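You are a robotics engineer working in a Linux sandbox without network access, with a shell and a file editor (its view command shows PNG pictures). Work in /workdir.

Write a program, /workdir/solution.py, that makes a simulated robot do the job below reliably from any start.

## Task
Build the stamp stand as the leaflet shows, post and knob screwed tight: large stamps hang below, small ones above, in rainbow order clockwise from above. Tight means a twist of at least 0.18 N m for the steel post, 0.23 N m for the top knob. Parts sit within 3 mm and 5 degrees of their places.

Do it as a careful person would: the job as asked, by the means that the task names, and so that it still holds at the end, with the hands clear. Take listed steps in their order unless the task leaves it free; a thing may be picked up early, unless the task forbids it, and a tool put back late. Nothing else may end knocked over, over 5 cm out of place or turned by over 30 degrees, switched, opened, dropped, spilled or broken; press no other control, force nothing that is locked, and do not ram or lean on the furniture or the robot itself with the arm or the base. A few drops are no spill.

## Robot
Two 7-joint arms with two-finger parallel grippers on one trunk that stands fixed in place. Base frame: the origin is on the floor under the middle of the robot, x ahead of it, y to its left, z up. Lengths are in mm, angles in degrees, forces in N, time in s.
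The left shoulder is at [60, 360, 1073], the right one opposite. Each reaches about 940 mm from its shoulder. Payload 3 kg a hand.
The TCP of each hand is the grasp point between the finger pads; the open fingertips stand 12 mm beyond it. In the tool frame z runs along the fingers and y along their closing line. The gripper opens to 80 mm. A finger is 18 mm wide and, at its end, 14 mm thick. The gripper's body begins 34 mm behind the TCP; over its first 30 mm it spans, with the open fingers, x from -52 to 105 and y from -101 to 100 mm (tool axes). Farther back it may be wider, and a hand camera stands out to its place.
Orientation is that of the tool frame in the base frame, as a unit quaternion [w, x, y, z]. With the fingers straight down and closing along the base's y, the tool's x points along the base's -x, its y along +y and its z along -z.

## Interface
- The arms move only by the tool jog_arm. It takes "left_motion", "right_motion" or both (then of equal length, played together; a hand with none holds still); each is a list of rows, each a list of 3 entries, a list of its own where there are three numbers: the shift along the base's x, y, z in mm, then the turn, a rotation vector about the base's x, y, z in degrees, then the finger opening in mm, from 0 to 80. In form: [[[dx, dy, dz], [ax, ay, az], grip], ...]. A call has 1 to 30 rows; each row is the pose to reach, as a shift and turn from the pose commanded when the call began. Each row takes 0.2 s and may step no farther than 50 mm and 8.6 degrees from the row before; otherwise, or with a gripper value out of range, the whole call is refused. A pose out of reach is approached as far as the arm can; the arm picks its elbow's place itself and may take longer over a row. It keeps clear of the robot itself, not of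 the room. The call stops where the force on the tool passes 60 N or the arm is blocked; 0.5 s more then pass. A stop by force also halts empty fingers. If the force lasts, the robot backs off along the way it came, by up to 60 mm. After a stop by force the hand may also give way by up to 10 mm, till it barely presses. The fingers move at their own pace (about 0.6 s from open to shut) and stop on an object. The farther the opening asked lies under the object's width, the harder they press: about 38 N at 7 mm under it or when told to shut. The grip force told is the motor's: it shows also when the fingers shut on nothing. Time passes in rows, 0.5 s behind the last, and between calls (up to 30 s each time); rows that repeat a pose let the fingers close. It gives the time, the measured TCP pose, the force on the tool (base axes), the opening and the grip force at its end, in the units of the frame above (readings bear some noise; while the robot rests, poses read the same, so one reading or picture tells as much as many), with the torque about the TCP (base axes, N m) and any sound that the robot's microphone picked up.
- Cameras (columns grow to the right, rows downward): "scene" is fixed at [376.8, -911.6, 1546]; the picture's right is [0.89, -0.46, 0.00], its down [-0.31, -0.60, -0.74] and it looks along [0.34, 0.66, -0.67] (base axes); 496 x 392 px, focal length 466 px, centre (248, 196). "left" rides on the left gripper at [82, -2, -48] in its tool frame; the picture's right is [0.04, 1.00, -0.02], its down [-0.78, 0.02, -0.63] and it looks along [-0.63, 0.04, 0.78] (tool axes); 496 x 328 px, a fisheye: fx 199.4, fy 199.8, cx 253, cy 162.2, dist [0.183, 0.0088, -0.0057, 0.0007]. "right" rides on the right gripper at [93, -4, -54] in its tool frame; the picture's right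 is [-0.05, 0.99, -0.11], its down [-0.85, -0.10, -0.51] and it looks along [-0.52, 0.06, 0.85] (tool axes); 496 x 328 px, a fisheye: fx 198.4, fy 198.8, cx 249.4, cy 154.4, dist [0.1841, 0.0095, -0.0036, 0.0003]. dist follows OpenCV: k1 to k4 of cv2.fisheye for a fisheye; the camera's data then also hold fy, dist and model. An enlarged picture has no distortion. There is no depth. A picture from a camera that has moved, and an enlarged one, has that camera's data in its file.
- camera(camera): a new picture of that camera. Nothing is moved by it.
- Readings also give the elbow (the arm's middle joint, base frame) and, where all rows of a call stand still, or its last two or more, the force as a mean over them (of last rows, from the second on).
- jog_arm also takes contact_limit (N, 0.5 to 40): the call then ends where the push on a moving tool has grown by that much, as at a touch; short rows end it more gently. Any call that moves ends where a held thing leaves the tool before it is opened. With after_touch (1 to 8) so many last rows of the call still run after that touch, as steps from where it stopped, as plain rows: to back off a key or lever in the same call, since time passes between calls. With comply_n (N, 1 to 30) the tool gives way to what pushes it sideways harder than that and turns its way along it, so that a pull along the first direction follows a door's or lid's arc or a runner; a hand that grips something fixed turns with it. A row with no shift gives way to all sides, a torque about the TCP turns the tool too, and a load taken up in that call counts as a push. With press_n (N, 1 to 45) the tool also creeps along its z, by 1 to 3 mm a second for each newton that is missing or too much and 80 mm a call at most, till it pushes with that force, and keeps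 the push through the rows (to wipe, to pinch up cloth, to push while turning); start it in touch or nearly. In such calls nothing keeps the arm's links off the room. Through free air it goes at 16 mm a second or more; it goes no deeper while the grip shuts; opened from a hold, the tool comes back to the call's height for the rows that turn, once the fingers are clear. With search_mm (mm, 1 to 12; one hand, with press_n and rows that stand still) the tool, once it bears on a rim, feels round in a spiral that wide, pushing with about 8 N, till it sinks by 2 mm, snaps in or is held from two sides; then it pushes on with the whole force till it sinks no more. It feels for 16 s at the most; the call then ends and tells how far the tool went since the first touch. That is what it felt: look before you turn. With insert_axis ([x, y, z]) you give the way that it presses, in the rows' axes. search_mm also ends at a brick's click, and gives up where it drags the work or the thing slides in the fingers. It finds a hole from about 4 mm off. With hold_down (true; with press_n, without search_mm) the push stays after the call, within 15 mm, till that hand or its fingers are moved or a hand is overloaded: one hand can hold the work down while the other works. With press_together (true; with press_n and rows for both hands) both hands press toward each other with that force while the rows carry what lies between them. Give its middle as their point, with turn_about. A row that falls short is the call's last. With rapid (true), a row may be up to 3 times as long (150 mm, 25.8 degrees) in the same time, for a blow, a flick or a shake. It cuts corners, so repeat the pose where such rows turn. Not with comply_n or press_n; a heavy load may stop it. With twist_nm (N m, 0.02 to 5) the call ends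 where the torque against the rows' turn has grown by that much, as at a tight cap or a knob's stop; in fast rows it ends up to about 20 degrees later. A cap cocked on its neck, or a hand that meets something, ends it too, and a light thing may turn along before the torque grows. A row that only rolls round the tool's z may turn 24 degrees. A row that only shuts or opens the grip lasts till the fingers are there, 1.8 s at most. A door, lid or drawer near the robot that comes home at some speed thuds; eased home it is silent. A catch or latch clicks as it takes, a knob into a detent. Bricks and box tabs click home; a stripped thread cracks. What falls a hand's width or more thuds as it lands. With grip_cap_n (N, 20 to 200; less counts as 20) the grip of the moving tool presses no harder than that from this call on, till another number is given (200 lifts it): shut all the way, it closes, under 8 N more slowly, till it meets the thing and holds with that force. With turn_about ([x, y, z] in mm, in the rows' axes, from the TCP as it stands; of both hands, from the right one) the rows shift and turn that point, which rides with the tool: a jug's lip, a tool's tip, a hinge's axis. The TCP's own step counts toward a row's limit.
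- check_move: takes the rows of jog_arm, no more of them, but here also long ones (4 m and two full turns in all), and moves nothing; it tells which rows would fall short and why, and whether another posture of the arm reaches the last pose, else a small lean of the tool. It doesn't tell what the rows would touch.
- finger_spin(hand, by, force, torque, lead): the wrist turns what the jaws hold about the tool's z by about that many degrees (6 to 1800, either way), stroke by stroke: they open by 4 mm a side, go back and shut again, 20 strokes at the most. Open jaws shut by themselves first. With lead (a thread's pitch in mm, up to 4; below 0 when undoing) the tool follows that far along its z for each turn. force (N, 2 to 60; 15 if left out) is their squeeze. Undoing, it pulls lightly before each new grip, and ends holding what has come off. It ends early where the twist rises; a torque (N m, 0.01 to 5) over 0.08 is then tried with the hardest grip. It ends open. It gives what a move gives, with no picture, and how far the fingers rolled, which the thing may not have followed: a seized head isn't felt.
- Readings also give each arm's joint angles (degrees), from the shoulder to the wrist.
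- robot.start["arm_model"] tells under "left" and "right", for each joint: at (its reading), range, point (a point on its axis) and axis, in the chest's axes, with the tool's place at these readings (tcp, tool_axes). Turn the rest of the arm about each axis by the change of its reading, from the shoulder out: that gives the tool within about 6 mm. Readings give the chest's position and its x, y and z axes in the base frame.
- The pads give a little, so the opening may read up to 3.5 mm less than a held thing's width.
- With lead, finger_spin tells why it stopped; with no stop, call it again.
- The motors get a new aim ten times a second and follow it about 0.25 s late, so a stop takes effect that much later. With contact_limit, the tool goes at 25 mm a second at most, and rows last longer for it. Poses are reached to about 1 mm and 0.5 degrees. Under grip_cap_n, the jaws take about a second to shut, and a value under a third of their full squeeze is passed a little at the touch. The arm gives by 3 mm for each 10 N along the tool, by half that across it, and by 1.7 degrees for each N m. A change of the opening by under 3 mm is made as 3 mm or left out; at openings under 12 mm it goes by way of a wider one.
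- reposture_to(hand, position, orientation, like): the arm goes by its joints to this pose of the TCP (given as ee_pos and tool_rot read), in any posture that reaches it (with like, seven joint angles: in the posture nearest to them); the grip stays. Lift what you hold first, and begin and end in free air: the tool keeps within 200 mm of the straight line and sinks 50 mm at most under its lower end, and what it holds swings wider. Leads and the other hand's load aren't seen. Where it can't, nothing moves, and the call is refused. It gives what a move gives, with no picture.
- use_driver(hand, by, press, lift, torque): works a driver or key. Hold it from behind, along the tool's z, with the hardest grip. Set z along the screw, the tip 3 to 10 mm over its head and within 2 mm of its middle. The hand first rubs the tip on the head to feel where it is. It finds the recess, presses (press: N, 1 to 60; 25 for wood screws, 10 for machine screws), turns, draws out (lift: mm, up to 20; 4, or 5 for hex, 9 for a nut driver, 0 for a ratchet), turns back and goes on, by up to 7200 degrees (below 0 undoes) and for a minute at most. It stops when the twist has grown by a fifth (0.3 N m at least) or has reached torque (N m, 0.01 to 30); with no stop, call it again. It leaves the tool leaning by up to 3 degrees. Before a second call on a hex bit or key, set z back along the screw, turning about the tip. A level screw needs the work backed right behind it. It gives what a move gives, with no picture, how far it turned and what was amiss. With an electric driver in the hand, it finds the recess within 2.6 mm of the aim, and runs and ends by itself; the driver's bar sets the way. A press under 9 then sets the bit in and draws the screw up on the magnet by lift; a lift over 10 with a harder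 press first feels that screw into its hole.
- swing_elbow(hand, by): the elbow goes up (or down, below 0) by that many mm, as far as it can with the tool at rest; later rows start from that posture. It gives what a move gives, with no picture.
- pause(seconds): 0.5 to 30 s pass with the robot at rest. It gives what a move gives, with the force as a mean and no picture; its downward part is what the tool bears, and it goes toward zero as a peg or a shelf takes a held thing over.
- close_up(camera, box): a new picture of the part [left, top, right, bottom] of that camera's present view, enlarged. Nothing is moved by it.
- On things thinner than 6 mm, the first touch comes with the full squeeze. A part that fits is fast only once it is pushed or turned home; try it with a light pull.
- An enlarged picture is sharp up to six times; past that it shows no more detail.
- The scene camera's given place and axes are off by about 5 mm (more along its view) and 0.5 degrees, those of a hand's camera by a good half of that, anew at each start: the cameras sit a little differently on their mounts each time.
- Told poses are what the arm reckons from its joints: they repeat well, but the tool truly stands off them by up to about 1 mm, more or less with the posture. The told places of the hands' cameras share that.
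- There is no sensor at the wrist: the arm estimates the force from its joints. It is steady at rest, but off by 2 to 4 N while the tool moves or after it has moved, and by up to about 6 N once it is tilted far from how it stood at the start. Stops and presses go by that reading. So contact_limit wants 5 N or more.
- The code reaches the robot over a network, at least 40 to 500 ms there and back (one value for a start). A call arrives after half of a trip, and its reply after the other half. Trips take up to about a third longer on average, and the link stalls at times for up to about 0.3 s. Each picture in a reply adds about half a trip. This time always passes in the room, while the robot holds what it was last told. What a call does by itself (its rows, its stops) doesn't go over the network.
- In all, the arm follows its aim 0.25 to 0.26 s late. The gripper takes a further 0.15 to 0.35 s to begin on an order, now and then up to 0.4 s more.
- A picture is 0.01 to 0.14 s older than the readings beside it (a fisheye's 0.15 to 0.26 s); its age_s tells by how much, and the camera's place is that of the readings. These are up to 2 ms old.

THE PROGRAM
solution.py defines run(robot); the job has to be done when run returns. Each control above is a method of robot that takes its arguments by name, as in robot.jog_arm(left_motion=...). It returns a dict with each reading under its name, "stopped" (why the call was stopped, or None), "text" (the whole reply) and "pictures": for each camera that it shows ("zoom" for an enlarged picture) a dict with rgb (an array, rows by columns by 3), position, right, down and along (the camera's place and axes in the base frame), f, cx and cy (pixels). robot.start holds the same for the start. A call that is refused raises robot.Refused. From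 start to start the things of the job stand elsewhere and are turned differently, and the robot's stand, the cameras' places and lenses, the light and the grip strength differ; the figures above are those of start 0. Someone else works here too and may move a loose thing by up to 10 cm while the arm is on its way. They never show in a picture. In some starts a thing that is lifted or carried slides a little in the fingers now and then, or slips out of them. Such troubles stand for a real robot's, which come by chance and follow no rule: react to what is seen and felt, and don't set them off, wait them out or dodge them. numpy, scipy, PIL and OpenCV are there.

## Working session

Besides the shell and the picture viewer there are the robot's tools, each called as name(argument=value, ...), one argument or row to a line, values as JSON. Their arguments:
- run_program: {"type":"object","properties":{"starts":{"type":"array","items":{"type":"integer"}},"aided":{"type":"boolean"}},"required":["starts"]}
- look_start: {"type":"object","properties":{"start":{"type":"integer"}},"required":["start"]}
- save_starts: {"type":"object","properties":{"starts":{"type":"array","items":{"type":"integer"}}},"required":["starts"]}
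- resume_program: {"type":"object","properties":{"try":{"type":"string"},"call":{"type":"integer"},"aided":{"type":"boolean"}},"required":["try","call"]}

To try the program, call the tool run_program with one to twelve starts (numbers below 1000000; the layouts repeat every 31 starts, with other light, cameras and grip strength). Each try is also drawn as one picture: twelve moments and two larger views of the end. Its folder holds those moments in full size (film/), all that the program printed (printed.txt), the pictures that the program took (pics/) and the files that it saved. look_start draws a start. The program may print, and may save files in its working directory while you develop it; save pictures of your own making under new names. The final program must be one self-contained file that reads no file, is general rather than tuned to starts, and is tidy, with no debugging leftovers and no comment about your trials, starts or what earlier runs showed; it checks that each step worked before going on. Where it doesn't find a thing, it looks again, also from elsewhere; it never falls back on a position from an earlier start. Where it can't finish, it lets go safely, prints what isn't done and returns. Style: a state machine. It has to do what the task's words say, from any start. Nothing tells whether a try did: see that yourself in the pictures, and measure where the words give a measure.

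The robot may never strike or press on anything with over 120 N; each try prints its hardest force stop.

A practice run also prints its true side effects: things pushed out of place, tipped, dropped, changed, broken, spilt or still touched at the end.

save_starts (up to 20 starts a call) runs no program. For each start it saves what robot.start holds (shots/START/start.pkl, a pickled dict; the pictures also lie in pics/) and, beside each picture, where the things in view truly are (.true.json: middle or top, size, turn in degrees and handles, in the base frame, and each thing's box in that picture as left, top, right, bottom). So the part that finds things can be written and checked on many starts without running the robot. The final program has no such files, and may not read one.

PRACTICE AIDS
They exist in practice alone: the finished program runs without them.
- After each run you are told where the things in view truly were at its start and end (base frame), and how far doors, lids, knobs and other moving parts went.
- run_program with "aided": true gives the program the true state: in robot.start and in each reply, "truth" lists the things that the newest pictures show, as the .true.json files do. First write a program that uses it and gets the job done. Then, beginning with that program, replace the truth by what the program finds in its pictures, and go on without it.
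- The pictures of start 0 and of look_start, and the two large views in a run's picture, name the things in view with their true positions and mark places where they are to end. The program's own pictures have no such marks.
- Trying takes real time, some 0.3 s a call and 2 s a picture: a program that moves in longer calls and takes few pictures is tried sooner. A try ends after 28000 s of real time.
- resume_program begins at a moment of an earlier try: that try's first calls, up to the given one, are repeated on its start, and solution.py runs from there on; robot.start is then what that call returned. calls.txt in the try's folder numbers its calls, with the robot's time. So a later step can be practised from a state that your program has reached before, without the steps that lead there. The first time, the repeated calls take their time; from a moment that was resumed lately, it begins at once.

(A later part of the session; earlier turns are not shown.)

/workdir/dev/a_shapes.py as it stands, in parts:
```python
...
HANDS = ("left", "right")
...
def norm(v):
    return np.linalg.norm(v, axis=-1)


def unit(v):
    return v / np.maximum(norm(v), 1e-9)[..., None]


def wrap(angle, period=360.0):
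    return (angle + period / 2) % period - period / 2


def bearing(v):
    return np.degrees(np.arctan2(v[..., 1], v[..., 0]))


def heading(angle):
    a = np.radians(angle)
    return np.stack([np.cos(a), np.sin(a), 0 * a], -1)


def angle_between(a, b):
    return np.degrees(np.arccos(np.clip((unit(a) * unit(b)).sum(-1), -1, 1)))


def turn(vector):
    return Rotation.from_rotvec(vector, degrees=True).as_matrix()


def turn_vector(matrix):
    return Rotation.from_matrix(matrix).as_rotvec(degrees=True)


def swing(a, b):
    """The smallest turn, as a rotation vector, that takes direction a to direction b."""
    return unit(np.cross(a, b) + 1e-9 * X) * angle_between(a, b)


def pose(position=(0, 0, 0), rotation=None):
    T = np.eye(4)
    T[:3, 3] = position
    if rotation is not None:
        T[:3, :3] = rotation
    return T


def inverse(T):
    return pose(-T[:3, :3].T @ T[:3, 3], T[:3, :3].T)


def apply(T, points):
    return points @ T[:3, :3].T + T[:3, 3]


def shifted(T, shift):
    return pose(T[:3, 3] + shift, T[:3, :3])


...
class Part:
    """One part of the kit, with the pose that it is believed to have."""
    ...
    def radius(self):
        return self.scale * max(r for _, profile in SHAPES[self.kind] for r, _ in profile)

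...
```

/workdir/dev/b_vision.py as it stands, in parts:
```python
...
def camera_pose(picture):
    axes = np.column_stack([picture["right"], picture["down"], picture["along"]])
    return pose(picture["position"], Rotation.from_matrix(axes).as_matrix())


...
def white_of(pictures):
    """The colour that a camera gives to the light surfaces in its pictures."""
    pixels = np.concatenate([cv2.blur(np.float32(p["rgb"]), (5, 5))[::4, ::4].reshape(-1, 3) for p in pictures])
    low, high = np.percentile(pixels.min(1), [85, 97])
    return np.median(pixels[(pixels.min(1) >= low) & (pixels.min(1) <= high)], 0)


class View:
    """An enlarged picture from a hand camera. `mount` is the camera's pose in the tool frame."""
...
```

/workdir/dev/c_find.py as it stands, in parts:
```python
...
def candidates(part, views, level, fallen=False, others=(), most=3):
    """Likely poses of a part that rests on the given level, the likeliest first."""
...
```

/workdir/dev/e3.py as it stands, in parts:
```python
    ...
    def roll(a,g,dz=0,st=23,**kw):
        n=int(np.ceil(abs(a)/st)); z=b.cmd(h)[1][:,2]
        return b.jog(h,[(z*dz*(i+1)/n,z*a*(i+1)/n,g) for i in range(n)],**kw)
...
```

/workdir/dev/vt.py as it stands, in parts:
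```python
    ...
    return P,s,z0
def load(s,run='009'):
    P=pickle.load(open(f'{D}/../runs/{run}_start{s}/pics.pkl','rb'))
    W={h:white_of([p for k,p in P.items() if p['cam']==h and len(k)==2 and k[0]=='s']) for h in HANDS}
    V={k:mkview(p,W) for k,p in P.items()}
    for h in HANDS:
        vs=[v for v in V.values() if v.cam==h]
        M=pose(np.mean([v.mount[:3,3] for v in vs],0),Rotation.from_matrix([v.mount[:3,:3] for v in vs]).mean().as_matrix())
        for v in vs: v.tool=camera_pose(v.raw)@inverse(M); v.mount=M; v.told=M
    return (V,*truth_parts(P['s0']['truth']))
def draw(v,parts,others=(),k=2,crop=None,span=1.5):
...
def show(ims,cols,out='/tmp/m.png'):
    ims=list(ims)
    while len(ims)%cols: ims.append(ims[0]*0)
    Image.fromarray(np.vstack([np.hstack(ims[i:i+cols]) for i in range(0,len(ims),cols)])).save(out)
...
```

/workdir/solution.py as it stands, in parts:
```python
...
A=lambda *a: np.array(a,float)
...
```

```bash
cd /workdir/dev && cat > d_arm.py <<'E'


# ---------------------------------------------------------------- the arms

DOWN = np.diag([-1.0, 1.0, -1.0])
WRIST_BACK, WRIST_ASIDE, WRIST_REACH = 207.0, 88.0, (260.0, 700.0)
ROLL_RANGE = {"left": (-185.0, 95.0), "right": (-95.0, 185.0)}
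ROW_MM, ROW_DEGREES, MOST_ROWS = 42.0, 8.0, 30
WIDE_BOX = (95.0, 0.0, 405.0, 260.0)


class Trouble(Exception):
    """A move or a check didn't go as planned."""


def tool_axes(yaw, tilt=0.0):
    """Fingers down, the camera looking toward `yaw`, the fingertips tilted that way by `tilt`."""
    return turn(Z * yaw) @ turn(-Y * tilt) @ DOWN


def eased(rows, ramp=3):
    """Shares of a way, row by row, that take about `rows` rows at full speed and begin and end gently."""
    if rows <= 0:
        return np.ones(1)
    for count in itertools.count(1):
        k = np.arange(1, count + 1)
        speeds = np.minimum(np.minimum(k, k[::-1]) / ramp, 1)
        if speeds.sum() >= rows:
            return np.cumsum(speeds) / speeds.sum()


class Arm:
    """One arm with its gripper and its camera."""

    def __init__(self, robot, hand, readings):
        self.robot, self.hand, self.readings = robot, hand, readings
        self.side = 1 if hand == "left" else -1
        self.shoulder = np.array(readings["chest position"]) + [60.0, 360.0 * self.side, 0.0]
        self.lens = robot.start["pictures"][hand]
        self.mount = inverse(self.T) @ camera_pose(self.lens)
        self.white = None
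        self.opening = min(self.gap, 80.0)

    @property
    def T(self):
        w, *vector = self.readings[f"{self.hand}_tool_rot"]
        return pose(self.readings[f"{self.hand}_ee_pos"], Rotation.from_quat([*vector, w]).as_matrix())

    @property
    def gap(self):
        return self.readings[f"{self.hand}_finger_gap"]

    @property
    def force(self):
        return np.array(self.readings[f"{self.hand}_ft_force"])

    @property
    def moment(self):
        return np.array(self.readings[f"{self.hand}_moment"])

    def azimuth(self, point):
        return bearing(point - self.shoulder)

    def attitude(self, T):
        """The tool's lean (a rotation vector) and its yaw, counted the way that the wrist can roll."""
        lean = swing(-Z, T[:3, 2])
        middle = self.azimuth(T[:3, 3]) + np.mean(ROLL_RANGE[self.hand])
        return lean, middle + wrap(bearing(-turn(-lean) @ T[:3, 0]) - middle)

    def stretch(self, T):
        """The distance from the shoulder to the wrist."""
        flange = T[:3, 3] - WRIST_BACK * T[:3, 2] - self.shoulder
        along = flange @ T[:3, 2]
        return np.hypot(along, norm(flange - along * T[:3, 2]) - WRIST_ASIDE)

    def reaches(self, T, leeway=0.0):
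        low, high = ROLL_RANGE[self.hand]
        return (WRIST_REACH[0] - leeway < self.stretch(T) < WRIST_REACH[1] + leeway
                and low - leeway <= self.attitude(T)[1] - self.azimuth(T[:3, 3]) <= high + leeway)

    def way(self, start, end, step=ROW_MM, ramp=3):
        """The poses, row by row, of a straight move."""
        (lean, yaw), (end_lean, end_yaw) = self.attitude(start), self.attitude(end)
        shift = end[:3, 3] - start[:3, 3]
        turning = abs(end_yaw - yaw) + 0.6 * norm(end_lean - lean)
        shares = eased(max(norm(shift) / step, max(turning, 1.2 * norm(end_lean - lean)) / ROW_DEGREES), ramp)
        return [pose(start[:3, 3] + k * shift, turn(lean + k * (end_lean - lean)) @ tool_axes(yaw + k * (end_yaw - yaw)))
                for k in shares]

    def rows(self, poses):
        start = self.T
        return [[(T[:3, 3] - start[:3, 3]).tolist(), turn_vector(T[:3, :3] @ start[:3, :3].T).tolist(), float(self.opening)]
                for T in poses]

    def call(self, control, **arguments):
        reply = getattr(self.robot, control)(**arguments)
        self.readings.update(reply)
        return reply

    def play(self, poses, **options):
        """Runs through the poses, one to a row. Returns why the move was stopped, if it was."""
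        for first in range(0, len(poses), MOST_ROWS):
            reply = self.call("jog_arm", **{f"{self.hand}_motion": self.rows(poses[first:first + MOST_ROWS])}, **options)
            if reply["stopped"]:
                return reply["stopped"]
        return None

    def move(self, *stations, step=ROW_MM, **options):
        """Goes through the stations in straight lines. Returns why it was stopped, if it was."""
        stations = (self.T, *stations)
        return self.play([T for a, b in zip(stations, stations[1:]) for T in self.way(a, b, step)], **options)

    def is_at(self, T, tolerance=4.0):
        return norm(self.T[:3, 3] - T[:3, 3]) < tolerance and norm(turn_vector(self.T[:3, :3] @ T[:3, :3].T)) < tolerance

    def grip(self, opening):
        self.opening = float(np.clip(opening, 0, 80))
        self.play([self.T])

    def picture(self, box=WIDE_BOX):
        return self.robot.close_up(camera=self.hand, box=[float(edge) for edge in box])["pictures"]["zoom"]

    def box_around(self, point, radius):
        """The part of the fisheye picture that shows a ball of this radius."""
        centre = apply(inverse(self.T @ self.mount), point)
        across = unit(np.cross(Y, centre))
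        rim = centre + radius * np.array([across, -across, np.cross(unit(centre), across), np.cross(across, unit(centre))])
        angle = np.radians(angle_between(rim, Z))[:, None]
        spread = angle * (1 + sum(k * angle ** (2 * n + 2) for n, k in enumerate(self.lens["dist"])))
        pixels = [self.lens["cx"], self.lens["cy"]] + self.lens["f"] * spread * unit(rim[:, :2])
        size = np.array(self.lens["rgb"].shape[1::-1])
        return np.r_[np.clip(pixels.min(0), 0, size - 60), np.clip(pixels.max(0), 60, size)]

    def look(self, point=None, radius=None):
        """An enlarged view of the ball round a point, or a wide view."""
        self.call("pause", seconds=0.5)
        picture = self.picture() if point is None else self.picture(self.box_around(point, radius))
        return View(picture, self.T, self.mount, self.gap, white_of([picture]) if self.white is None else self.white)
E
cat > e5.py <<'E'
import pickle
from PIL import Image
def run(robot):
    rd=dict(robot.start); A={h:Arm(robot,h,rd) for h in HANDS}; pics={}; T={t['name']:t for t in robot.start['truth']}
    log=open('log.txt','w')
    def look(h,name,*a):
        arm=A[h]; arm.call('pause',seconds=0.5); r=robot.close_up(camera=h,box=[float(x) for x in (arm.box_around(*a) if a else WIDE_BOX)])
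        for t in r['truth']: T[t['name']]=t
        p=dict(r['pictures']['zoom']); p.update(cam=h,poses={h:(arm.T[:3,3],arm.T[:3,:3],arm.gap,rd[h+'_joint angles'])},truth=T); pics[name]=p
        return View(p,arm.T,arm.mount,arm.gap,white_of([p]))
    L,R=A['left'],A['right']; S=lambda y:pose([480,y,1115],tool_axes(0,14))
    try:
        R.move(S(-520)); L.move(S(0)); v0=look('right','s0'); v2=look('left','s2')
        L.move(S(280)); R.move(S(-250)); v1=look('right','s1'); v3=look('left','s3')
        vs=[v0,v1,v2,v3]
        F,LD,PO,SD='stamp stand foot','large slotted disc','steel post','small slotted disc'
        z0=T[F]['foot_top_z'][0]; s=T[F]['size'][0]/136
        P=lambda n,z=0:np.array([*T[n]['centre'][:2],z0+z])
        oth=[Part(k,pose(P(n)),s) for k,n in (('foot',F),('large disc',LD),('small disc',SD))]
        kn=candidates(Part('knob',pose(),s),vs,z0,others=oth)[0]
        pics['s0']['knob']=kn.origin
        kh=min(HANDS,key=lambda h:norm(kn.origin-A[h].shoulder))
        for h,ns in (('right',(F,SD)),('left',(LD,))):
            arm=A[h]; n=min(ns,key=lambda n:norm(P(n)-arm.shoulder)); az=arm.azimuth(P(n)); sg=-arm.side
            look(h,{F:'far_f_'+h,LD:'far_ld',SD:'far_sd'}[n],P(n,10),105)
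            if h=='right': L.move(pose([400,450,1100],tool_axes(0)))
            arm.move(pose(P(n,290)-heading(az)*30,tool_axes(az-sg*70)))
            for i,(y,t) in enumerate([(-70,0),(0,20),(85,0),(170,-25)]):
                arm.move(pose(P(n,165)-heading(az)*(20+abs(t)*1.5),tool_axes(az+sg*y,t))); look(h,f'cal_{h}{i}',P(n,10),105); pics[f'cal_{h}{i}']['target']=n
                print(h,y,t,rd[h+'_joint angles'],file=log,flush=True)
            arm.move(pose(P(n,260)-heading(az)*30,tool_axes(az)))
            if h==kh:
                az=arm.azimuth(kn.origin); Tk=pose(kn.origin+Z*160-heading(az)*40,tool_axes(az))
                arm.move(shifted(Tk,Z*100),Tk); look(h,'k0',kn.centre,40)
                Tk=pose(kn.origin+Z*160-heading(az+40)*200,tool_axes(az+40,15)); arm.move(Tk); look(h,'k1',kn.centre,45)
                arm.move(shifted(Tk,Z*100))
            if h=='right': arm.move(pose([420,-540,1100],tool_axes(0)))
    finally: pickle.dump(pics,open('pics.pkl','wb'))
E
cat a_shapes.py b_vision.py c_find.py d_arm.py e5.py > ../solution.py
```

```text
(no output)
```

run_program(
  starts=[1,2,3,4,5,7,9,12,13,14,15],
  aided=true,
)

```text
start 1: the program ran to its end; ended at 85 s after 53 calls; force stops 0; side effects: none; picture: runs/010_start1/film.png
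truly, at the start (base frame, mm): stamp stand foot middle [610.0, -168.0, 798.0], turned -122.0 degrees; large slotted disc middle [517.0, 55.0, 749.0], turned -77.0 degrees; large red stamp middle [480.0, -417.0, 778.0], turned 72.0 degrees; large orange stamp middle [771.0, -421.0, 778.0], turned -112.0 degrees; large yellow stamp middle [467.0, -234.0, 778.0], turned 45.0 degrees; large green stamp middle [787.0, -512.0, 778.0], turned 14.0 degrees; large blue stamp middle [669.0, -384.0, 778.0], turned -89.0 degrees; large purple stamp middle [602.0, -305.0, 778.0], turned -128.0 degrees; small slotted disc middle [535.0, -589.0, 749.0], turned -159.0 degrees; small red stamp middle [707.0, -571.0, 778.0], turned 144.0 degrees; small orange stamp middle [436.0, -68.0, 778.0], turned -120.0 degrees; small yellow stamp middle [618.0, -443.0, 778.0], turned 119.0 degrees; small green stamp middle [601.0, -389.0, 778.0], turned -156.0 degrees; small blue stamp middle [442.0, -350.0, 778.0], turned 109.0 degrees; small purple stamp middle [512.0, -299.0, 778.0], turned -160.0 degrees; steel post middle [658.0, 59.0, 810.0], turned -132.0 degrees
truly, at the end (base frame, mm): stamp stand foot middle [610.0, -168.0, 798.0], turned -122.0 degrees; large slotted disc middle [517.0, 55.0, 749.0], turned -77.0 degrees; large red stamp middle [480.0, -417.0, 778.0], turned 72.0 degrees; large orange stamp middle [771.0, -421.0, 778.0], turned -112.0 degrees; large yellow stamp middle [467.0, -234.0, 778.0], turned 45.0 degrees; large green stamp middle [787.0, -512.0, 778.0], turned 14.0 degrees; large blue stamp middle [669.0, -384.0, 778.0], turned -89.0 degrees; large purple stamp middle [602.0, -305.0, 778.0], turned -128.0 degrees; small slotted disc middle [535.0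, -589.0, 749.0], turned -159.0 degrees; small red stamp middle [707.0, -571.0, 778.0], turned 144.0 degrees; small orange stamp middle [436.0, -68.0, 778.0], turned -120.0 degrees; small yellow stamp middle [618.0, -443.0, 778.0], turned 119.0 degrees; small green stamp middle [601.0, -389.0, 778.0], turned -156.0 degrees; small blue stamp middle [442.0, -350.0, 778.0], turned 109.0 degrees; small purple stamp middle [512.0, -299.0, 778.0], turned -160.0 degrees; steel post middle [658.0, 59.0, 810.0], turned -132.0 degrees

start 2: the program ran to its end; ended at 86 s after 53 calls; force stops 0; side effects: none; picture: runs/010_start2/film.png
truly, at the start (base frame, mm): stamp stand foot middle [640.0, -47.0, 813.0], turned 119.0 degrees; large slotted disc middle [509.0, 141.0, 764.0], turned -85.0 degrees; large red stamp middle [589.0, -339.0, 793.0], turned 63.0 degrees; large orange stamp middle [626.0, -211.0, 793.0], turned -85.0 degrees; large yellow stamp middle [551.0, -218.0, 793.0], turned -2.0 degrees; large green stamp middle [661.0, -340.0, 793.0], turned 152.0 degrees; large blue stamp middle [763.0, -286.0, 793.0], turned -168.0 degrees; large purple stamp middle [873.0, -277.0, 793.0], turned -120.0 degrees; small slotted disc middle [767.0, -561.0, 764.0], turned 157.0 degrees; small red stamp middle [837.0, -359.0, 793.0], turned 1.0 degrees; small orange stamp middle [555.0, -279.0, 793.0], turned -148.0 degrees; small yellow stamp middle [486.0, -110.0, 793.0], turned -87.0 degrees; small green stamp middle [668.0, -181.0, 793.0], turned -7.0 degrees; small blue stamp middle [551.0, -154.0, 793.0], turned 174.0 degrees; small purple stamp middle [481.0, -27.0, 793.0], turned -89.0 degrees; steel post middle [644.0, 175.0, 825.0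], turned 52.0 degrees
truly, at the end (base frame, mm): stamp stand foot middle [640.0, -47.0, 813.0], turned 119.0 degrees; large slotted disc middle [509.0, 141.0, 764.0], turned -85.0 degrees; large red stamp middle [589.0, -339.0, 793.0], turned 63.0 degrees; large orange stamp middle [626.0, -211.0, 793.0], turned -85.0 degrees; large yellow stamp middle [551.0, -218.0, 793.0], turned -2.0 degrees; large green stamp middle [661.0, -340.0, 793.0], turned 152.0 degrees; large blue stamp middle [763.0, -286.0, 793.0], turned -168.0 degrees; large purple stamp middle [873.0, -277.0, 793.0], turned -120.0 degrees; small slotted disc middle [767.0, -561.0, 764.0], turned 157.0 degrees; small red stamp middle [837.0, -359.0, 793.0], turned 1.0 degrees; small orange stamp middle [555.0, -279.0, 793.0], turned -148.0 degrees; small yellow stamp middle [486.0, -110.0, 793.0], turned -87.0 degrees; small green stamp middle [668.0, -181.0, 793.0], turned -7.0 degrees; small blue stamp middle [551.0, -154.0, 793.0], turned 174.0 degrees; small purple stamp middle [481.0, -27.0, 793.0], turned -89.0 degrees; steel post middle [644.0, 175.0, 825.0], turned 52.0 degrees

start 3: the program ran to its end; ended at 90 s after 53 calls; force stops 0; side effects: none; picture: runs/010_start3/film.png
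truly, at the start (base frame, mm): stamp stand foot middle [625.0, -116.0, 811.0], turned 8.0 degrees; large slotted disc middle [497.0, 128.0, 761.0], turned -167.0 degrees; large red stamp middle [476.0, -95.0, 791.0], turned 75.0 degrees; large orange stamp middle [537.0, -535.0, 791.0], turned 11.0 degrees; large yellow stamp middle [673.0, -273.0, 791.0], turned -66.0 degrees; large green stamp middle [551.0, -325.0, 791.0], turned 21.0 degrees; large blue stamp middle [500.0, -171.0, 791.0], turned -85.0 degrees; large purple stamp middle [575.0, -242.0, 791.0], turned 147.0 degrees; small slotted disc middle [706.0, -588.0, 761.0], turned -60.0 degrees; small red stamp middle [710.0, -333.0, 791.0], turned 46.0 degrees; small orange stamp middle [638.0, -393.0, 791.0], turned -126.0 degrees; small yellow stamp middle [633.0, -339.0, 791.0], turned 63.0 degrees; small green stamp middle [762.0, -442.0, 791.0], turned 124.0 degrees; small blue stamp middle [519.0, -275.0, 791.0], turned 20.0 degrees; small purple stamp middle [546.0, -435.0, 791.0], turned -118.0 degrees; steel post middle [629.0, 144.0, 824.0], turned -91.0 degrees
truly, at the end (base frame, mm): stamp stand foot middle [625.0, -116.0, 811.0], turned 8.0 degrees; large slotted disc middle [497.0, 128.0, 761.0], turned -167.0 degrees; large red stamp middle [476.0, -95.0, 791.0], turned 75.0 degrees; large orange stamp middle [537.0, -535.0, 791.0], turned 11.0 degrees; large yellow stamp middle [673.0, -273.0, 791.0], turned -66.0 degrees; large green stamp middle [551.0, -325.0, 791.0], turned 21.0 degrees; large blue stamp middle [500.0, -171.0, 791.0], turned -85.0 degrees; large purple stamp middle [575.0, -242.0, 791.0], turned 147.0 degrees; small slotted disc middle [706.0, -588.0, 761.0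], turned -60.0 degrees; small red stamp middle [710.0, -333.0, 791.0], turned 46.0 degrees; small orange stamp middle [638.0, -393.0, 791.0], turned -126.0 degrees; small yellow stamp middle [633.0, -339.0, 791.0], turned 63.0 degrees; small green stamp middle [762.0, -442.0, 791.0], turned 124.0 degrees; small blue stamp middle [519.0, -275.0, 791.0], turned 20.0 degrees; small purple stamp middle [546.0, -435.0, 791.0], turned -118.0 degrees; steel post middle [629.0, 144.0, 824.0], turned -91.0 degrees

start 4: the program ran to its end; ended at 80 s after 53 calls; force stops 0; side effects: none; picture: runs/010_start4/film.png
truly, at the start (base frame, mm): stamp stand foot middle [512.0, -200.0, 806.0], turned -96.0 degrees; large slotted disc middle [404.0, 33.0, 757.0], turned 33.0 degrees; large red stamp middle [436.0, -338.0, 786.0], turned -77.0 degrees; large orange stamp middle [664.0, -464.0, 786.0], turned -28.0 degrees; large yellow stamp middle [362.0, -155.0, 786.0], turned 179.0 degrees; large green stamp middle [376.0, -284.0, 786.0], turned -96.0 degrees; large blue stamp middle [619.0, -524.0, 786.0], turned -95.0 degrees; large purple stamp middle [388.0, -630.0, 786.0], turned -57.0 degrees; small slotted disc middle [553.0, -703.0, 757.0], turned -153.0 degrees; small red stamp middle [508.0, -338.0, 786.0], turned -80.0 degrees; small orange stamp middle [566.0, -84.0, 786.0], turned -3.0 degrees; small yellow stamp middle [389.0, -396.0, 786.0], turned -177.0 degrees; small green stamp middle [477.0, -415.0, 786.0], turned -156.0 degrees; small blue stamp middle [595.0, -308.0, 786.0], turned 137.0 degrees; small purple stamp middle [598.0, -432.0, 786.0], turned -161.0 degrees; steel post middle [566.0, 59.0, 819.0], turned -7.0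 degrees
truly, at the end (base frame, mm): stamp stand foot middle [512.0, -200.0, 806.0], turned -96.0 degrees; large slotted disc middle [404.0, 33.0, 757.0], turned 33.0 degrees; large red stamp middle [436.0, -338.0, 786.0], turned -77.0 degrees; large orange stamp middle [664.0, -464.0, 786.0], turned -28.0 degrees; large yellow stamp middle [362.0, -155.0, 786.0], turned 179.0 degrees; large green stamp middle [376.0, -284.0, 786.0], turned -96.0 degrees; large blue stamp middle [619.0, -524.0, 786.0], turned -95.0 degrees; large purple stamp middle [388.0, -630.0, 786.0], turned -57.0 degrees; small slotted disc middle [553.0, -703.0, 757.0], turned -153.0 degrees; small red stamp middle [508.0, -338.0, 786.0], turned -80.0 degrees; small orange stamp middle [566.0, -84.0, 786.0], turned -3.0 degrees; small yellow stamp middle [389.0, -396.0, 786.0], turned -177.0 degrees; small green stamp middle [477.0, -415.0, 786.0], turned -156.0 degrees; small blue stamp middle [595.0, -308.0, 786.0], turned 137.0 degrees; small purple stamp middle [598.0, -432.0, 786.0], turned -161.0 degrees; steel post middle [566.0, 59.0, 819.0], turned -7.0 degrees

start 5: the program ran to its end; ended at 82 s after 53 calls; force stops 0; side effects: none; picture: runs/010_start5/film.png
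truly, at the start (base frame, mm): stamp stand foot middle [655.0, -62.0, 817.0], turned 91.0 degrees; large slotted disc middle [602.0, 134.0, 768.0], turned -5.0 degrees; large red stamp middle [664.0, -246.0, 797.0], turned -109.0 degrees; large orange stamp middle [737.0, -310.0, 797.0], turned -85.0 degrees; large yellow stamp middle [898.0, -355.0, 797.0], turned 3.0 degrees; large green stamp middle [838.0, -405.0, 797.0], turned 5.0 degrees; large blue stamp middle [655.0, -355.0, 797.0], turned 97.0 degrees; large purple stamp middle [800.0, -176.0, 797.0], turned -46.0 degrees; small slotted disc middle [780.0, -581.0, 768.0], turned -73.0 degrees; small red stamp middle [822.0, -296.0, 797.0], turned -114.0 degrees; small orange stamp middle [732.0, -434.0, 797.0], turned -175.0 degrees; small yellow stamp middle [677.0, -294.0, 797.0], turned -88.0 degrees; small green stamp middle [800.0, -77.0, 797.0], turned 54.0 degrees; small blue stamp middle [599.0, -237.0, 797.0], turned 132.0 degrees; small purple stamp middle [748.0, -241.0, 797.0], turned 101.0 degrees; steel post middle [743.0, 170.0, 829.0], turned 28.0 degrees
truly, at the end (base frame, mm): stamp stand foot middle [634.0, -142.0, 817.0], turned 91.0 degrees; large slotted disc middle [602.0, 134.0, 768.0], turned -5.0 degrees; large red stamp middle [664.0, -246.0, 797.0], turned -109.0 degrees; large orange stamp middle [737.0, -310.0, 797.0], turned -85.0 degrees; large yellow stamp middle [898.0, -355.0, 797.0], turned 3.0 degrees; large green stamp middle [838.0, -405.0, 797.0], turned 5.0 degrees; large blue stamp middle [655.0, -355.0, 797.0], turned 97.0 degrees; large purple stamp middle [800.0, -176.0, 797.0], turned -46.0 degrees; small slotted disc middle [780.0, -581.0, 768.0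], turned -73.0 degrees; small red stamp middle [822.0, -296.0, 797.0], turned -114.0 degrees; small orange stamp middle [732.0, -434.0, 797.0], turned -175.0 degrees; small yellow stamp middle [677.0, -294.0, 797.0], turned -88.0 degrees; small green stamp middle [800.0, -77.0, 797.0], turned 54.0 degrees; small blue stamp middle [599.0, -237.0, 797.0], turned 132.0 degrees; small purple stamp middle [748.0, -241.0, 797.0], turned 101.0 degrees; steel post middle [743.0, 170.0, 829.0], turned 28.0 degrees

start 7: the program ran to its end; ended at 79 s after 53 calls; force stops 0; side effects: none; picture: runs/010_start7/film.png
truly, at the start (base frame, mm): stamp stand foot middle [678.0, -68.0, 811.0], turned -56.0 degrees; large slotted disc middle [519.0, 126.0, 766.0], turned -54.0 degrees; large red stamp middle [504.0, -208.0, 793.0], turned 7.0 degrees; large orange stamp middle [932.0, -243.0, 793.0], turned -122.0 degrees; large yellow stamp middle [684.0, -188.0, 793.0], turned -58.0 degrees; large green stamp middle [579.0, -341.0, 793.0], turned -55.0 degrees; large blue stamp middle [647.0, -325.0, 793.0], turned -138.0 degrees; large purple stamp middle [785.0, -251.0, 793.0], turned -81.0 degrees; small slotted disc middle [701.0, -445.0, 766.0], turned 22.0 degrees; small red stamp middle [755.0, -180.0, 793.0], turned 154.0 degrees; small orange stamp middle [537.0, -2.0, 793.0], turned -60.0 degrees; small yellow stamp middle [620.0, -248.0, 793.0], turned -107.0 degrees; small green stamp middle [747.0, -305.0, 793.0], turned -110.0 degrees; small blue stamp middle [551.0, -177.0, 793.0], turned -128.0 degrees; small purple stamp middle [593.0, -204.0, 793.0], turned -70.0 degrees; steel post middle [661.0, 190.0, 822.0], turned 136.0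 degrees
truly, at the end (base frame, mm): stamp stand foot middle [678.0, -68.0, 811.0], turned -56.0 degrees; large slotted disc middle [519.0, 126.0, 766.0], turned -54.0 degrees; large red stamp middle [504.0, -208.0, 793.0], turned 7.0 degrees; large orange stamp middle [932.0, -243.0, 793.0], turned -122.0 degrees; large yellow stamp middle [684.0, -188.0, 793.0], turned -58.0 degrees; large green stamp middle [579.0, -341.0, 793.0], turned -55.0 degrees; large blue stamp middle [647.0, -325.0, 793.0], turned -138.0 degrees; large purple stamp middle [785.0, -251.0, 793.0], turned -81.0 degrees; small slotted disc middle [701.0, -445.0, 766.0], turned 22.0 degrees; small red stamp middle [755.0, -180.0, 793.0], turned 154.0 degrees; small orange stamp middle [537.0, -2.0, 793.0], turned -60.0 degrees; small yellow stamp middle [620.0, -248.0, 793.0], turned -107.0 degrees; small green stamp middle [747.0, -305.0, 793.0], turned -110.0 degrees; small blue stamp middle [551.0, -177.0, 793.0], turned -128.0 degrees; small purple stamp middle [593.0, -204.0, 793.0], turned -70.0 degrees; steel post middle [661.0, 190.0, 822.0], turned 136.0 degrees

start 9: the program ran to its end; ended at 95 s after 53 calls; force stops 0; side effects: none; picture: runs/010_start9/film.png
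truly, at the start (base frame, mm): stamp stand foot middle [636.0, -96.0, 794.0], turned -74.0 degrees; large slotted disc middle [526.0, 79.0, 749.0], turned -90.0 degrees; large red stamp middle [803.0, -452.0, 776.0], turned 140.0 degrees; large orange stamp middle [545.0, -339.0, 776.0], turned 175.0 degrees; large yellow stamp middle [669.0, -342.0, 776.0], turned 42.0 degrees; large green stamp middle [683.0, -452.0, 776.0], turned -5.0 degrees; large blue stamp middle [646.0, -203.0, 776.0], turned -170.0 degrees; large purple stamp middle [497.0, -173.0, 776.0], turned 40.0 degrees; small slotted disc middle [726.0, -573.0, 749.0], turned -121.0 degrees; small red stamp middle [586.0, -264.0, 776.0], turned 112.0 degrees; small orange stamp middle [850.0, -372.0, 776.0], turned -95.0 degrees; small yellow stamp middle [597.0, -195.0, 776.0], turned -46.0 degrees; small green stamp middle [613.0, -381.0, 776.0], turned 108.0 degrees; small blue stamp middle [556.0, -468.0, 776.0], turned 2.0 degrees; small purple stamp middle [502.0, -235.0, 776.0], turned 132.0 degrees; steel post middle [657.0, 113.0, 806.0], turned -149.0 degrees
truly, at the end (base frame, mm): stamp stand foot middle [636.0, -96.0, 794.0], turned -74.0 degrees; large slotted disc middle [526.0, 79.0, 749.0], turned -90.0 degrees; large red stamp middle [803.0, -452.0, 776.0], turned 140.0 degrees; large orange stamp middle [545.0, -339.0, 776.0], turned 175.0 degrees; large yellow stamp middle [669.0, -342.0, 776.0], turned 42.0 degrees; large green stamp middle [683.0, -452.0, 776.0], turned -5.0 degrees; large blue stamp middle [646.0, -203.0, 776.0], turned -170.0 degrees; large purple stamp middle [497.0, -173.0, 776.0], turned 40.0 degrees; small slotted disc middle [726.0, -573.0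, 749.0], turned -121.0 degrees; small red stamp middle [586.0, -264.0, 776.0], turned 112.0 degrees; small orange stamp middle [850.0, -372.0, 776.0], turned -95.0 degrees; small yellow stamp middle [597.0, -195.0, 776.0], turned -46.0 degrees; small green stamp middle [613.0, -381.0, 776.0], turned 108.0 degrees; small blue stamp middle [556.0, -468.0, 776.0], turned 2.0 degrees; small purple stamp middle [502.0, -235.0, 776.0], turned 132.0 degrees; steel post middle [657.0, 113.0, 806.0], turned -149.0 degrees

start 12: the program ran to its end; ended at 82 s after 53 calls; force stops 0; side effects: none; picture: runs/010_start12/film.png
truly, at the start (base frame, mm): stamp stand foot middle [559.0, -168.0, 804.0], turned 166.0 degrees; large slotted disc middle [479.0, 46.0, 759.0], turned -72.0 degrees; large red stamp middle [550.0, -309.0, 785.0], turned -54.0 degrees; large orange stamp middle [630.0, -414.0, 785.0], turned 77.0 degrees; large yellow stamp middle [626.0, -322.0, 785.0], turned 29.0 degrees; large green stamp middle [445.0, -373.0, 785.0], turned 79.0 degrees; large blue stamp middle [426.0, -126.0, 785.0], turned 60.0 degrees; large purple stamp middle [724.0, -440.0, 785.0], turned 11.0 degrees; small slotted disc middle [700.0, -639.0, 759.0], turned -52.0 degrees; small red stamp middle [425.0, -209.0, 785.0], turned 175.0 degrees; small orange stamp middle [432.0, -298.0, 785.0], turned -10.0 degrees; small yellow stamp middle [519.0, -535.0, 785.0], turned -171.0 degrees; small green stamp middle [442.0, -252.0, 785.0], turned 90.0 degrees; small blue stamp middle [544.0, -445.0, 785.0], turned -171.0 degrees; small purple stamp middle [547.0, -377.0, 785.0], turned -124.0 degrees; steel post middle [608.0, 57.0, 815.0], turned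 56.0 degrees
truly, at the end (base frame, mm): stamp stand foot middle [559.0, -168.0, 804.0], turned 166.0 degrees; large slotted disc middle [479.0, 46.0, 759.0], turned -72.0 degrees; large red stamp middle [550.0, -309.0, 785.0], turned -54.0 degrees; large orange stamp middle [630.0, -414.0, 785.0], turned 77.0 degrees; large yellow stamp middle [626.0, -322.0, 785.0], turned 29.0 degrees; large green stamp middle [445.0, -373.0, 785.0], turned 79.0 degrees; large blue stamp middle [426.0, -126.0, 785.0], turned 60.0 degrees; large purple stamp middle [724.0, -440.0, 785.0], turned 11.0 degrees; small slotted disc middle [700.0, -639.0, 759.0], turned -52.0 degrees; small red stamp middle [425.0, -209.0, 785.0], turned 175.0 degrees; small orange stamp middle [432.0, -298.0, 785.0], turned -10.0 degrees; small yellow stamp middle [519.0, -535.0, 785.0], turned -171.0 degrees; small green stamp middle [442.0, -252.0, 785.0], turned 90.0 degrees; small blue stamp middle [544.0, -445.0, 785.0], turned -171.0 degrees; small purple stamp middle [547.0, -377.0, 785.0], turned -124.0 degrees; steel post middle [608.0, 57.0, 815.0], turned 56.0 degrees

start 13: the program ran to its end; ended at 91 s after 53 calls; force stops 0; side effects: none; picture: runs/010_start13/film.png
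truly, at the start (base frame, mm): stamp stand foot middle [649.0, -198.0, 793.0], turned -74.0 degrees; large slotted disc middle [559.0, 39.0, 750.0], turned -73.0 degrees; large red stamp middle [539.0, -162.0, 776.0], turned -142.0 degrees; large orange stamp middle [601.0, -457.0, 776.0], turned 1.0 degrees; large yellow stamp middle [512.0, -552.0, 776.0], turned -70.0 degrees; large green stamp middle [542.0, -368.0, 776.0], turned 34.0 degrees; large blue stamp middle [683.0, -433.0, 776.0], turned -91.0 degrees; large purple stamp middle [791.0, -500.0, 776.0], turned -23.0 degrees; small slotted disc middle [676.0, -667.0, 750.0], turned 130.0 degrees; small red stamp middle [492.0, -420.0, 776.0], turned 46.0 degrees; small orange stamp middle [585.0, -537.0, 776.0], turned 162.0 degrees; small yellow stamp middle [662.0, -349.0, 776.0], turned -29.0 degrees; small green stamp middle [477.0, -232.0, 776.0], turned 80.0 degrees; small blue stamp middle [653.0, -526.0, 776.0], turned 77.0 degrees; small purple stamp middle [705.0, -302.0, 776.0], turned -73.0 degrees; steel post middle [695.0, 48.0, 804.0], turned 148.0 degrees
truly, at the end (base frame, mm): stamp stand foot middle [649.0, -198.0, 793.0], turned -74.0 degrees; large slotted disc middle [559.0, 39.0, 750.0], turned -73.0 degrees; large red stamp middle [539.0, -162.0, 776.0], turned -142.0 degrees; large orange stamp middle [601.0, -457.0, 776.0], turned 1.0 degrees; large yellow stamp middle [512.0, -552.0, 776.0], turned -70.0 degrees; large green stamp middle [542.0, -368.0, 776.0], turned 34.0 degrees; large blue stamp middle [683.0, -433.0, 776.0], turned -91.0 degrees; large purple stamp middle [791.0, -500.0, 776.0], turned -23.0 degrees; small slotted disc middle [676.0, -667.0, 750.0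], turned 130.0 degrees; small red stamp middle [492.0, -420.0, 776.0], turned 46.0 degrees; small orange stamp middle [585.0, -537.0, 776.0], turned 162.0 degrees; small yellow stamp middle [662.0, -349.0, 776.0], turned -29.0 degrees; small green stamp middle [477.0, -232.0, 776.0], turned 80.0 degrees; small blue stamp middle [653.0, -526.0, 776.0], turned 77.0 degrees; small purple stamp middle [705.0, -302.0, 776.0], turned -73.0 degrees; steel post middle [695.0, 48.0, 804.0], turned 148.0 degrees

start 14: the program ran to its end; ended at 95 s after 53 calls; force stops 0; side effects: none; picture: runs/010_start14/film.png
truly, at the start (base frame, mm): stamp stand foot middle [635.0, -51.0, 803.0], turned -67.0 degrees; large slotted disc middle [469.0, 134.0, 758.0], turned 179.0 degrees; large red stamp middle [542.0, -259.0, 785.0], turned -81.0 degrees; large orange stamp middle [848.0, -292.0, 785.0], turned 2.0 degrees; large yellow stamp middle [674.0, -191.0, 785.0], turned -176.0 degrees; large green stamp middle [562.0, -317.0, 785.0], turned -90.0 degrees; large blue stamp middle [466.0, -150.0, 785.0], turned -63.0 degrees; large purple stamp middle [689.0, -321.0, 785.0], turned -122.0 degrees; small slotted disc middle [694.0, -480.0, 758.0], turned -66.0 degrees; small red stamp middle [743.0, -272.0, 785.0], turned -85.0 degrees; small orange stamp middle [594.0, -488.0, 785.0], turned 104.0 degrees; small yellow stamp middle [617.0, -349.0, 785.0], turned 103.0 degrees; small green stamp middle [932.0, -327.0, 785.0], turned 110.0 degrees; small blue stamp middle [518.0, -378.0, 785.0], turned -130.0 degrees; small purple stamp middle [535.0, -195.0, 785.0], turned 26.0 degrees; steel post middle [591.0, 168.0, 815.0], turned -6.0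 degrees
truly, at the end (base frame, mm): stamp stand foot middle [635.0, -51.0, 803.0], turned -67.0 degrees; large slotted disc middle [469.0, 134.0, 758.0], turned 179.0 degrees; large red stamp middle [542.0, -259.0, 785.0], turned -81.0 degrees; large orange stamp middle [848.0, -292.0, 785.0], turned 2.0 degrees; large yellow stamp middle [674.0, -191.0, 785.0], turned -176.0 degrees; large green stamp middle [562.0, -317.0, 785.0], turned -90.0 degrees; large blue stamp middle [466.0, -150.0, 785.0], turned -63.0 degrees; large purple stamp middle [689.0, -321.0, 785.0], turned -122.0 degrees; small slotted disc middle [694.0, -480.0, 758.0], turned -66.0 degrees; small red stamp middle [743.0, -272.0, 785.0], turned -85.0 degrees; small orange stamp middle [594.0, -488.0, 785.0], turned 104.0 degrees; small yellow stamp middle [617.0, -349.0, 785.0], turned 103.0 degrees; small green stamp middle [932.0, -327.0, 785.0], turned 110.0 degrees; small blue stamp middle [518.0, -378.0, 785.0], turned -130.0 degrees; small purple stamp middle [535.0, -195.0, 785.0], turned 26.0 degrees; steel post middle [591.0, 168.0, 815.0], turned -6.0 degrees

start 15: the program ran to its end; ended at 84 s after 53 calls; force stops 0; side effects: none; picture: runs/010_start15/film.png
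truly, at the start (base frame, mm): stamp stand foot middle [709.0, -42.0, 805.0], turned -82.0 degrees; large slotted disc middle [608.0, 174.0, 758.0], turned -86.0 degrees; large red stamp middle [707.0, -378.0, 786.0], turned -55.0 degrees; large orange stamp middle [641.0, -297.0, 786.0], turned -95.0 degrees; large yellow stamp middle [593.0, -52.0, 786.0], turned -129.0 degrees; large green stamp middle [834.0, -306.0, 786.0], turned -102.0 degrees; large blue stamp middle [801.0, -220.0, 786.0], turned -96.0 degrees; large purple stamp middle [746.0, -224.0, 786.0], turned -95.0 degrees; small slotted disc middle [819.0, -507.0, 758.0], turned 30.0 degrees; small red stamp middle [881.0, -255.0, 786.0], turned -64.0 degrees; small orange stamp middle [612.0, -100.0, 786.0], turned -25.0 degrees; small yellow stamp middle [625.0, -184.0, 786.0], turned -175.0 degrees; small green stamp middle [582.0, 18.0, 786.0], turned 125.0 degrees; small blue stamp middle [725.0, -149.0, 786.0], turned 152.0 degrees; small purple stamp middle [719.0, -312.0, 786.0], turned 104.0 degrees; steel post middle [747.0, 177.0, 817.0], turned 147.0 degrees
truly, at the end (base frame, mm): stamp stand foot middle [709.0, -42.0, 805.0], turned -82.0 degrees; large slotted disc middle [608.0, 174.0, 758.0], turned -86.0 degrees; large red stamp middle [707.0, -378.0, 786.0], turned -55.0 degrees; large orange stamp middle [641.0, -297.0, 786.0], turned -95.0 degrees; large yellow stamp middle [593.0, -52.0, 786.0], turned -129.0 degrees; large green stamp middle [834.0, -306.0, 786.0], turned -102.0 degrees; large blue stamp middle [801.0, -220.0, 786.0], turned -96.0 degrees; large purple stamp middle [746.0, -224.0, 786.0], turned -95.0 degrees; small slotted disc middle [819.0, -507.0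, 758.0], turned 30.0 degrees; small red stamp middle [881.0, -255.0, 786.0], turned -64.0 degrees; small orange stamp middle [612.0, -100.0, 786.0], turned -25.0 degrees; small yellow stamp middle [625.0, -184.0, 786.0], turned -175.0 degrees; small green stamp middle [582.0, 18.0, 786.0], turned 125.0 degrees; small blue stamp middle [725.0, -149.0, 786.0], turned 152.0 degrees; small purple stamp middle [719.0, -312.0, 786.0], turned 104.0 degrees; steel post middle [747.0, 177.0, 817.0], turned 147.0 degrees
```

```bash
cd /workdir/dev
sed -i "s/^STARTS=.*/STARTS=[1,2,3,4,5,7,9,12,13,14,15]/; s/def load(s,run='009')/def load(s,run='010')/" vt.py
cat > t8.py <<'E'
from vt import *
ims=[]
for s in (1,5,14):
    V,P,sc,z0=load(s)
    ims+=[cv2.resize(draw(V[k],[],k=1),(372,372),interpolation=cv2.INTER_AREA) for k in('s1','s2','k0','k1')]
show(ims,4)
E
python3 t8.py; cat ../runs/010_start1/log.txt ../runs/010_start4/log.txt
```

```text
right -70 0 [-33.1, 8.0, 7.3, 135.8, -2.0, 36.3, 71.7]
right 0 20 [-36.6, 1.6, 10.6, 154.2, -2.0, 4.3, 1.4]
right 85 0 [-46.6, 8.8, 20.6, 135.4, -5.0, 36.7, -81.5]
right 170 -25 [-48.4, 2.1, 13.6, 152.4, -58.5, 0.9, -120.8]
left -70 0 [24.1, 11.3, 9.5, 131.2, -2.8, 37.5, 72.1]
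left 0 20 [16.4, 4.6, 15.8, 150.0, -8.0, 5.6, 6.2]
left 85 0 [6.8, 12.4, 26.7, 131.4, -8.8, 37.7, -78.9]
left 170 -25 [5.3, 5.5, 20.2, 148.3, -58.1, 3.0, -121.1]
right -70 0 [-16.1, 0.2, 35.6, 145.0, -0.1, 34.6, 70.1]
right 0 20 [-1.0, -6.7, 24.6, 162.2, 16.9, 4.3, -12.2]
right 85 0 [1.0, 0.4, 18.5, 144.9, -0.3, 34.8, -84.9]
right 170 -25 [-18.3, -7.9, 33.4, 165.3, -26.7, -4.3, -146.5]
left -70 0 [37.2, -0.4, 6.3, 145.8, 0.1, 34.4, 69.8]
left 0 20 [43.5, -7.3, 0.4, 163.7, 2.1, 3.6, -1.6]
left 85 0 [49.9, -0.2, -6.4, 145.6, -0.1, 34.6, -85.1]
left 170 -25 [34.9, -6.2, -2.3, 161.3, -61.9, -0.2, -118.8]
```

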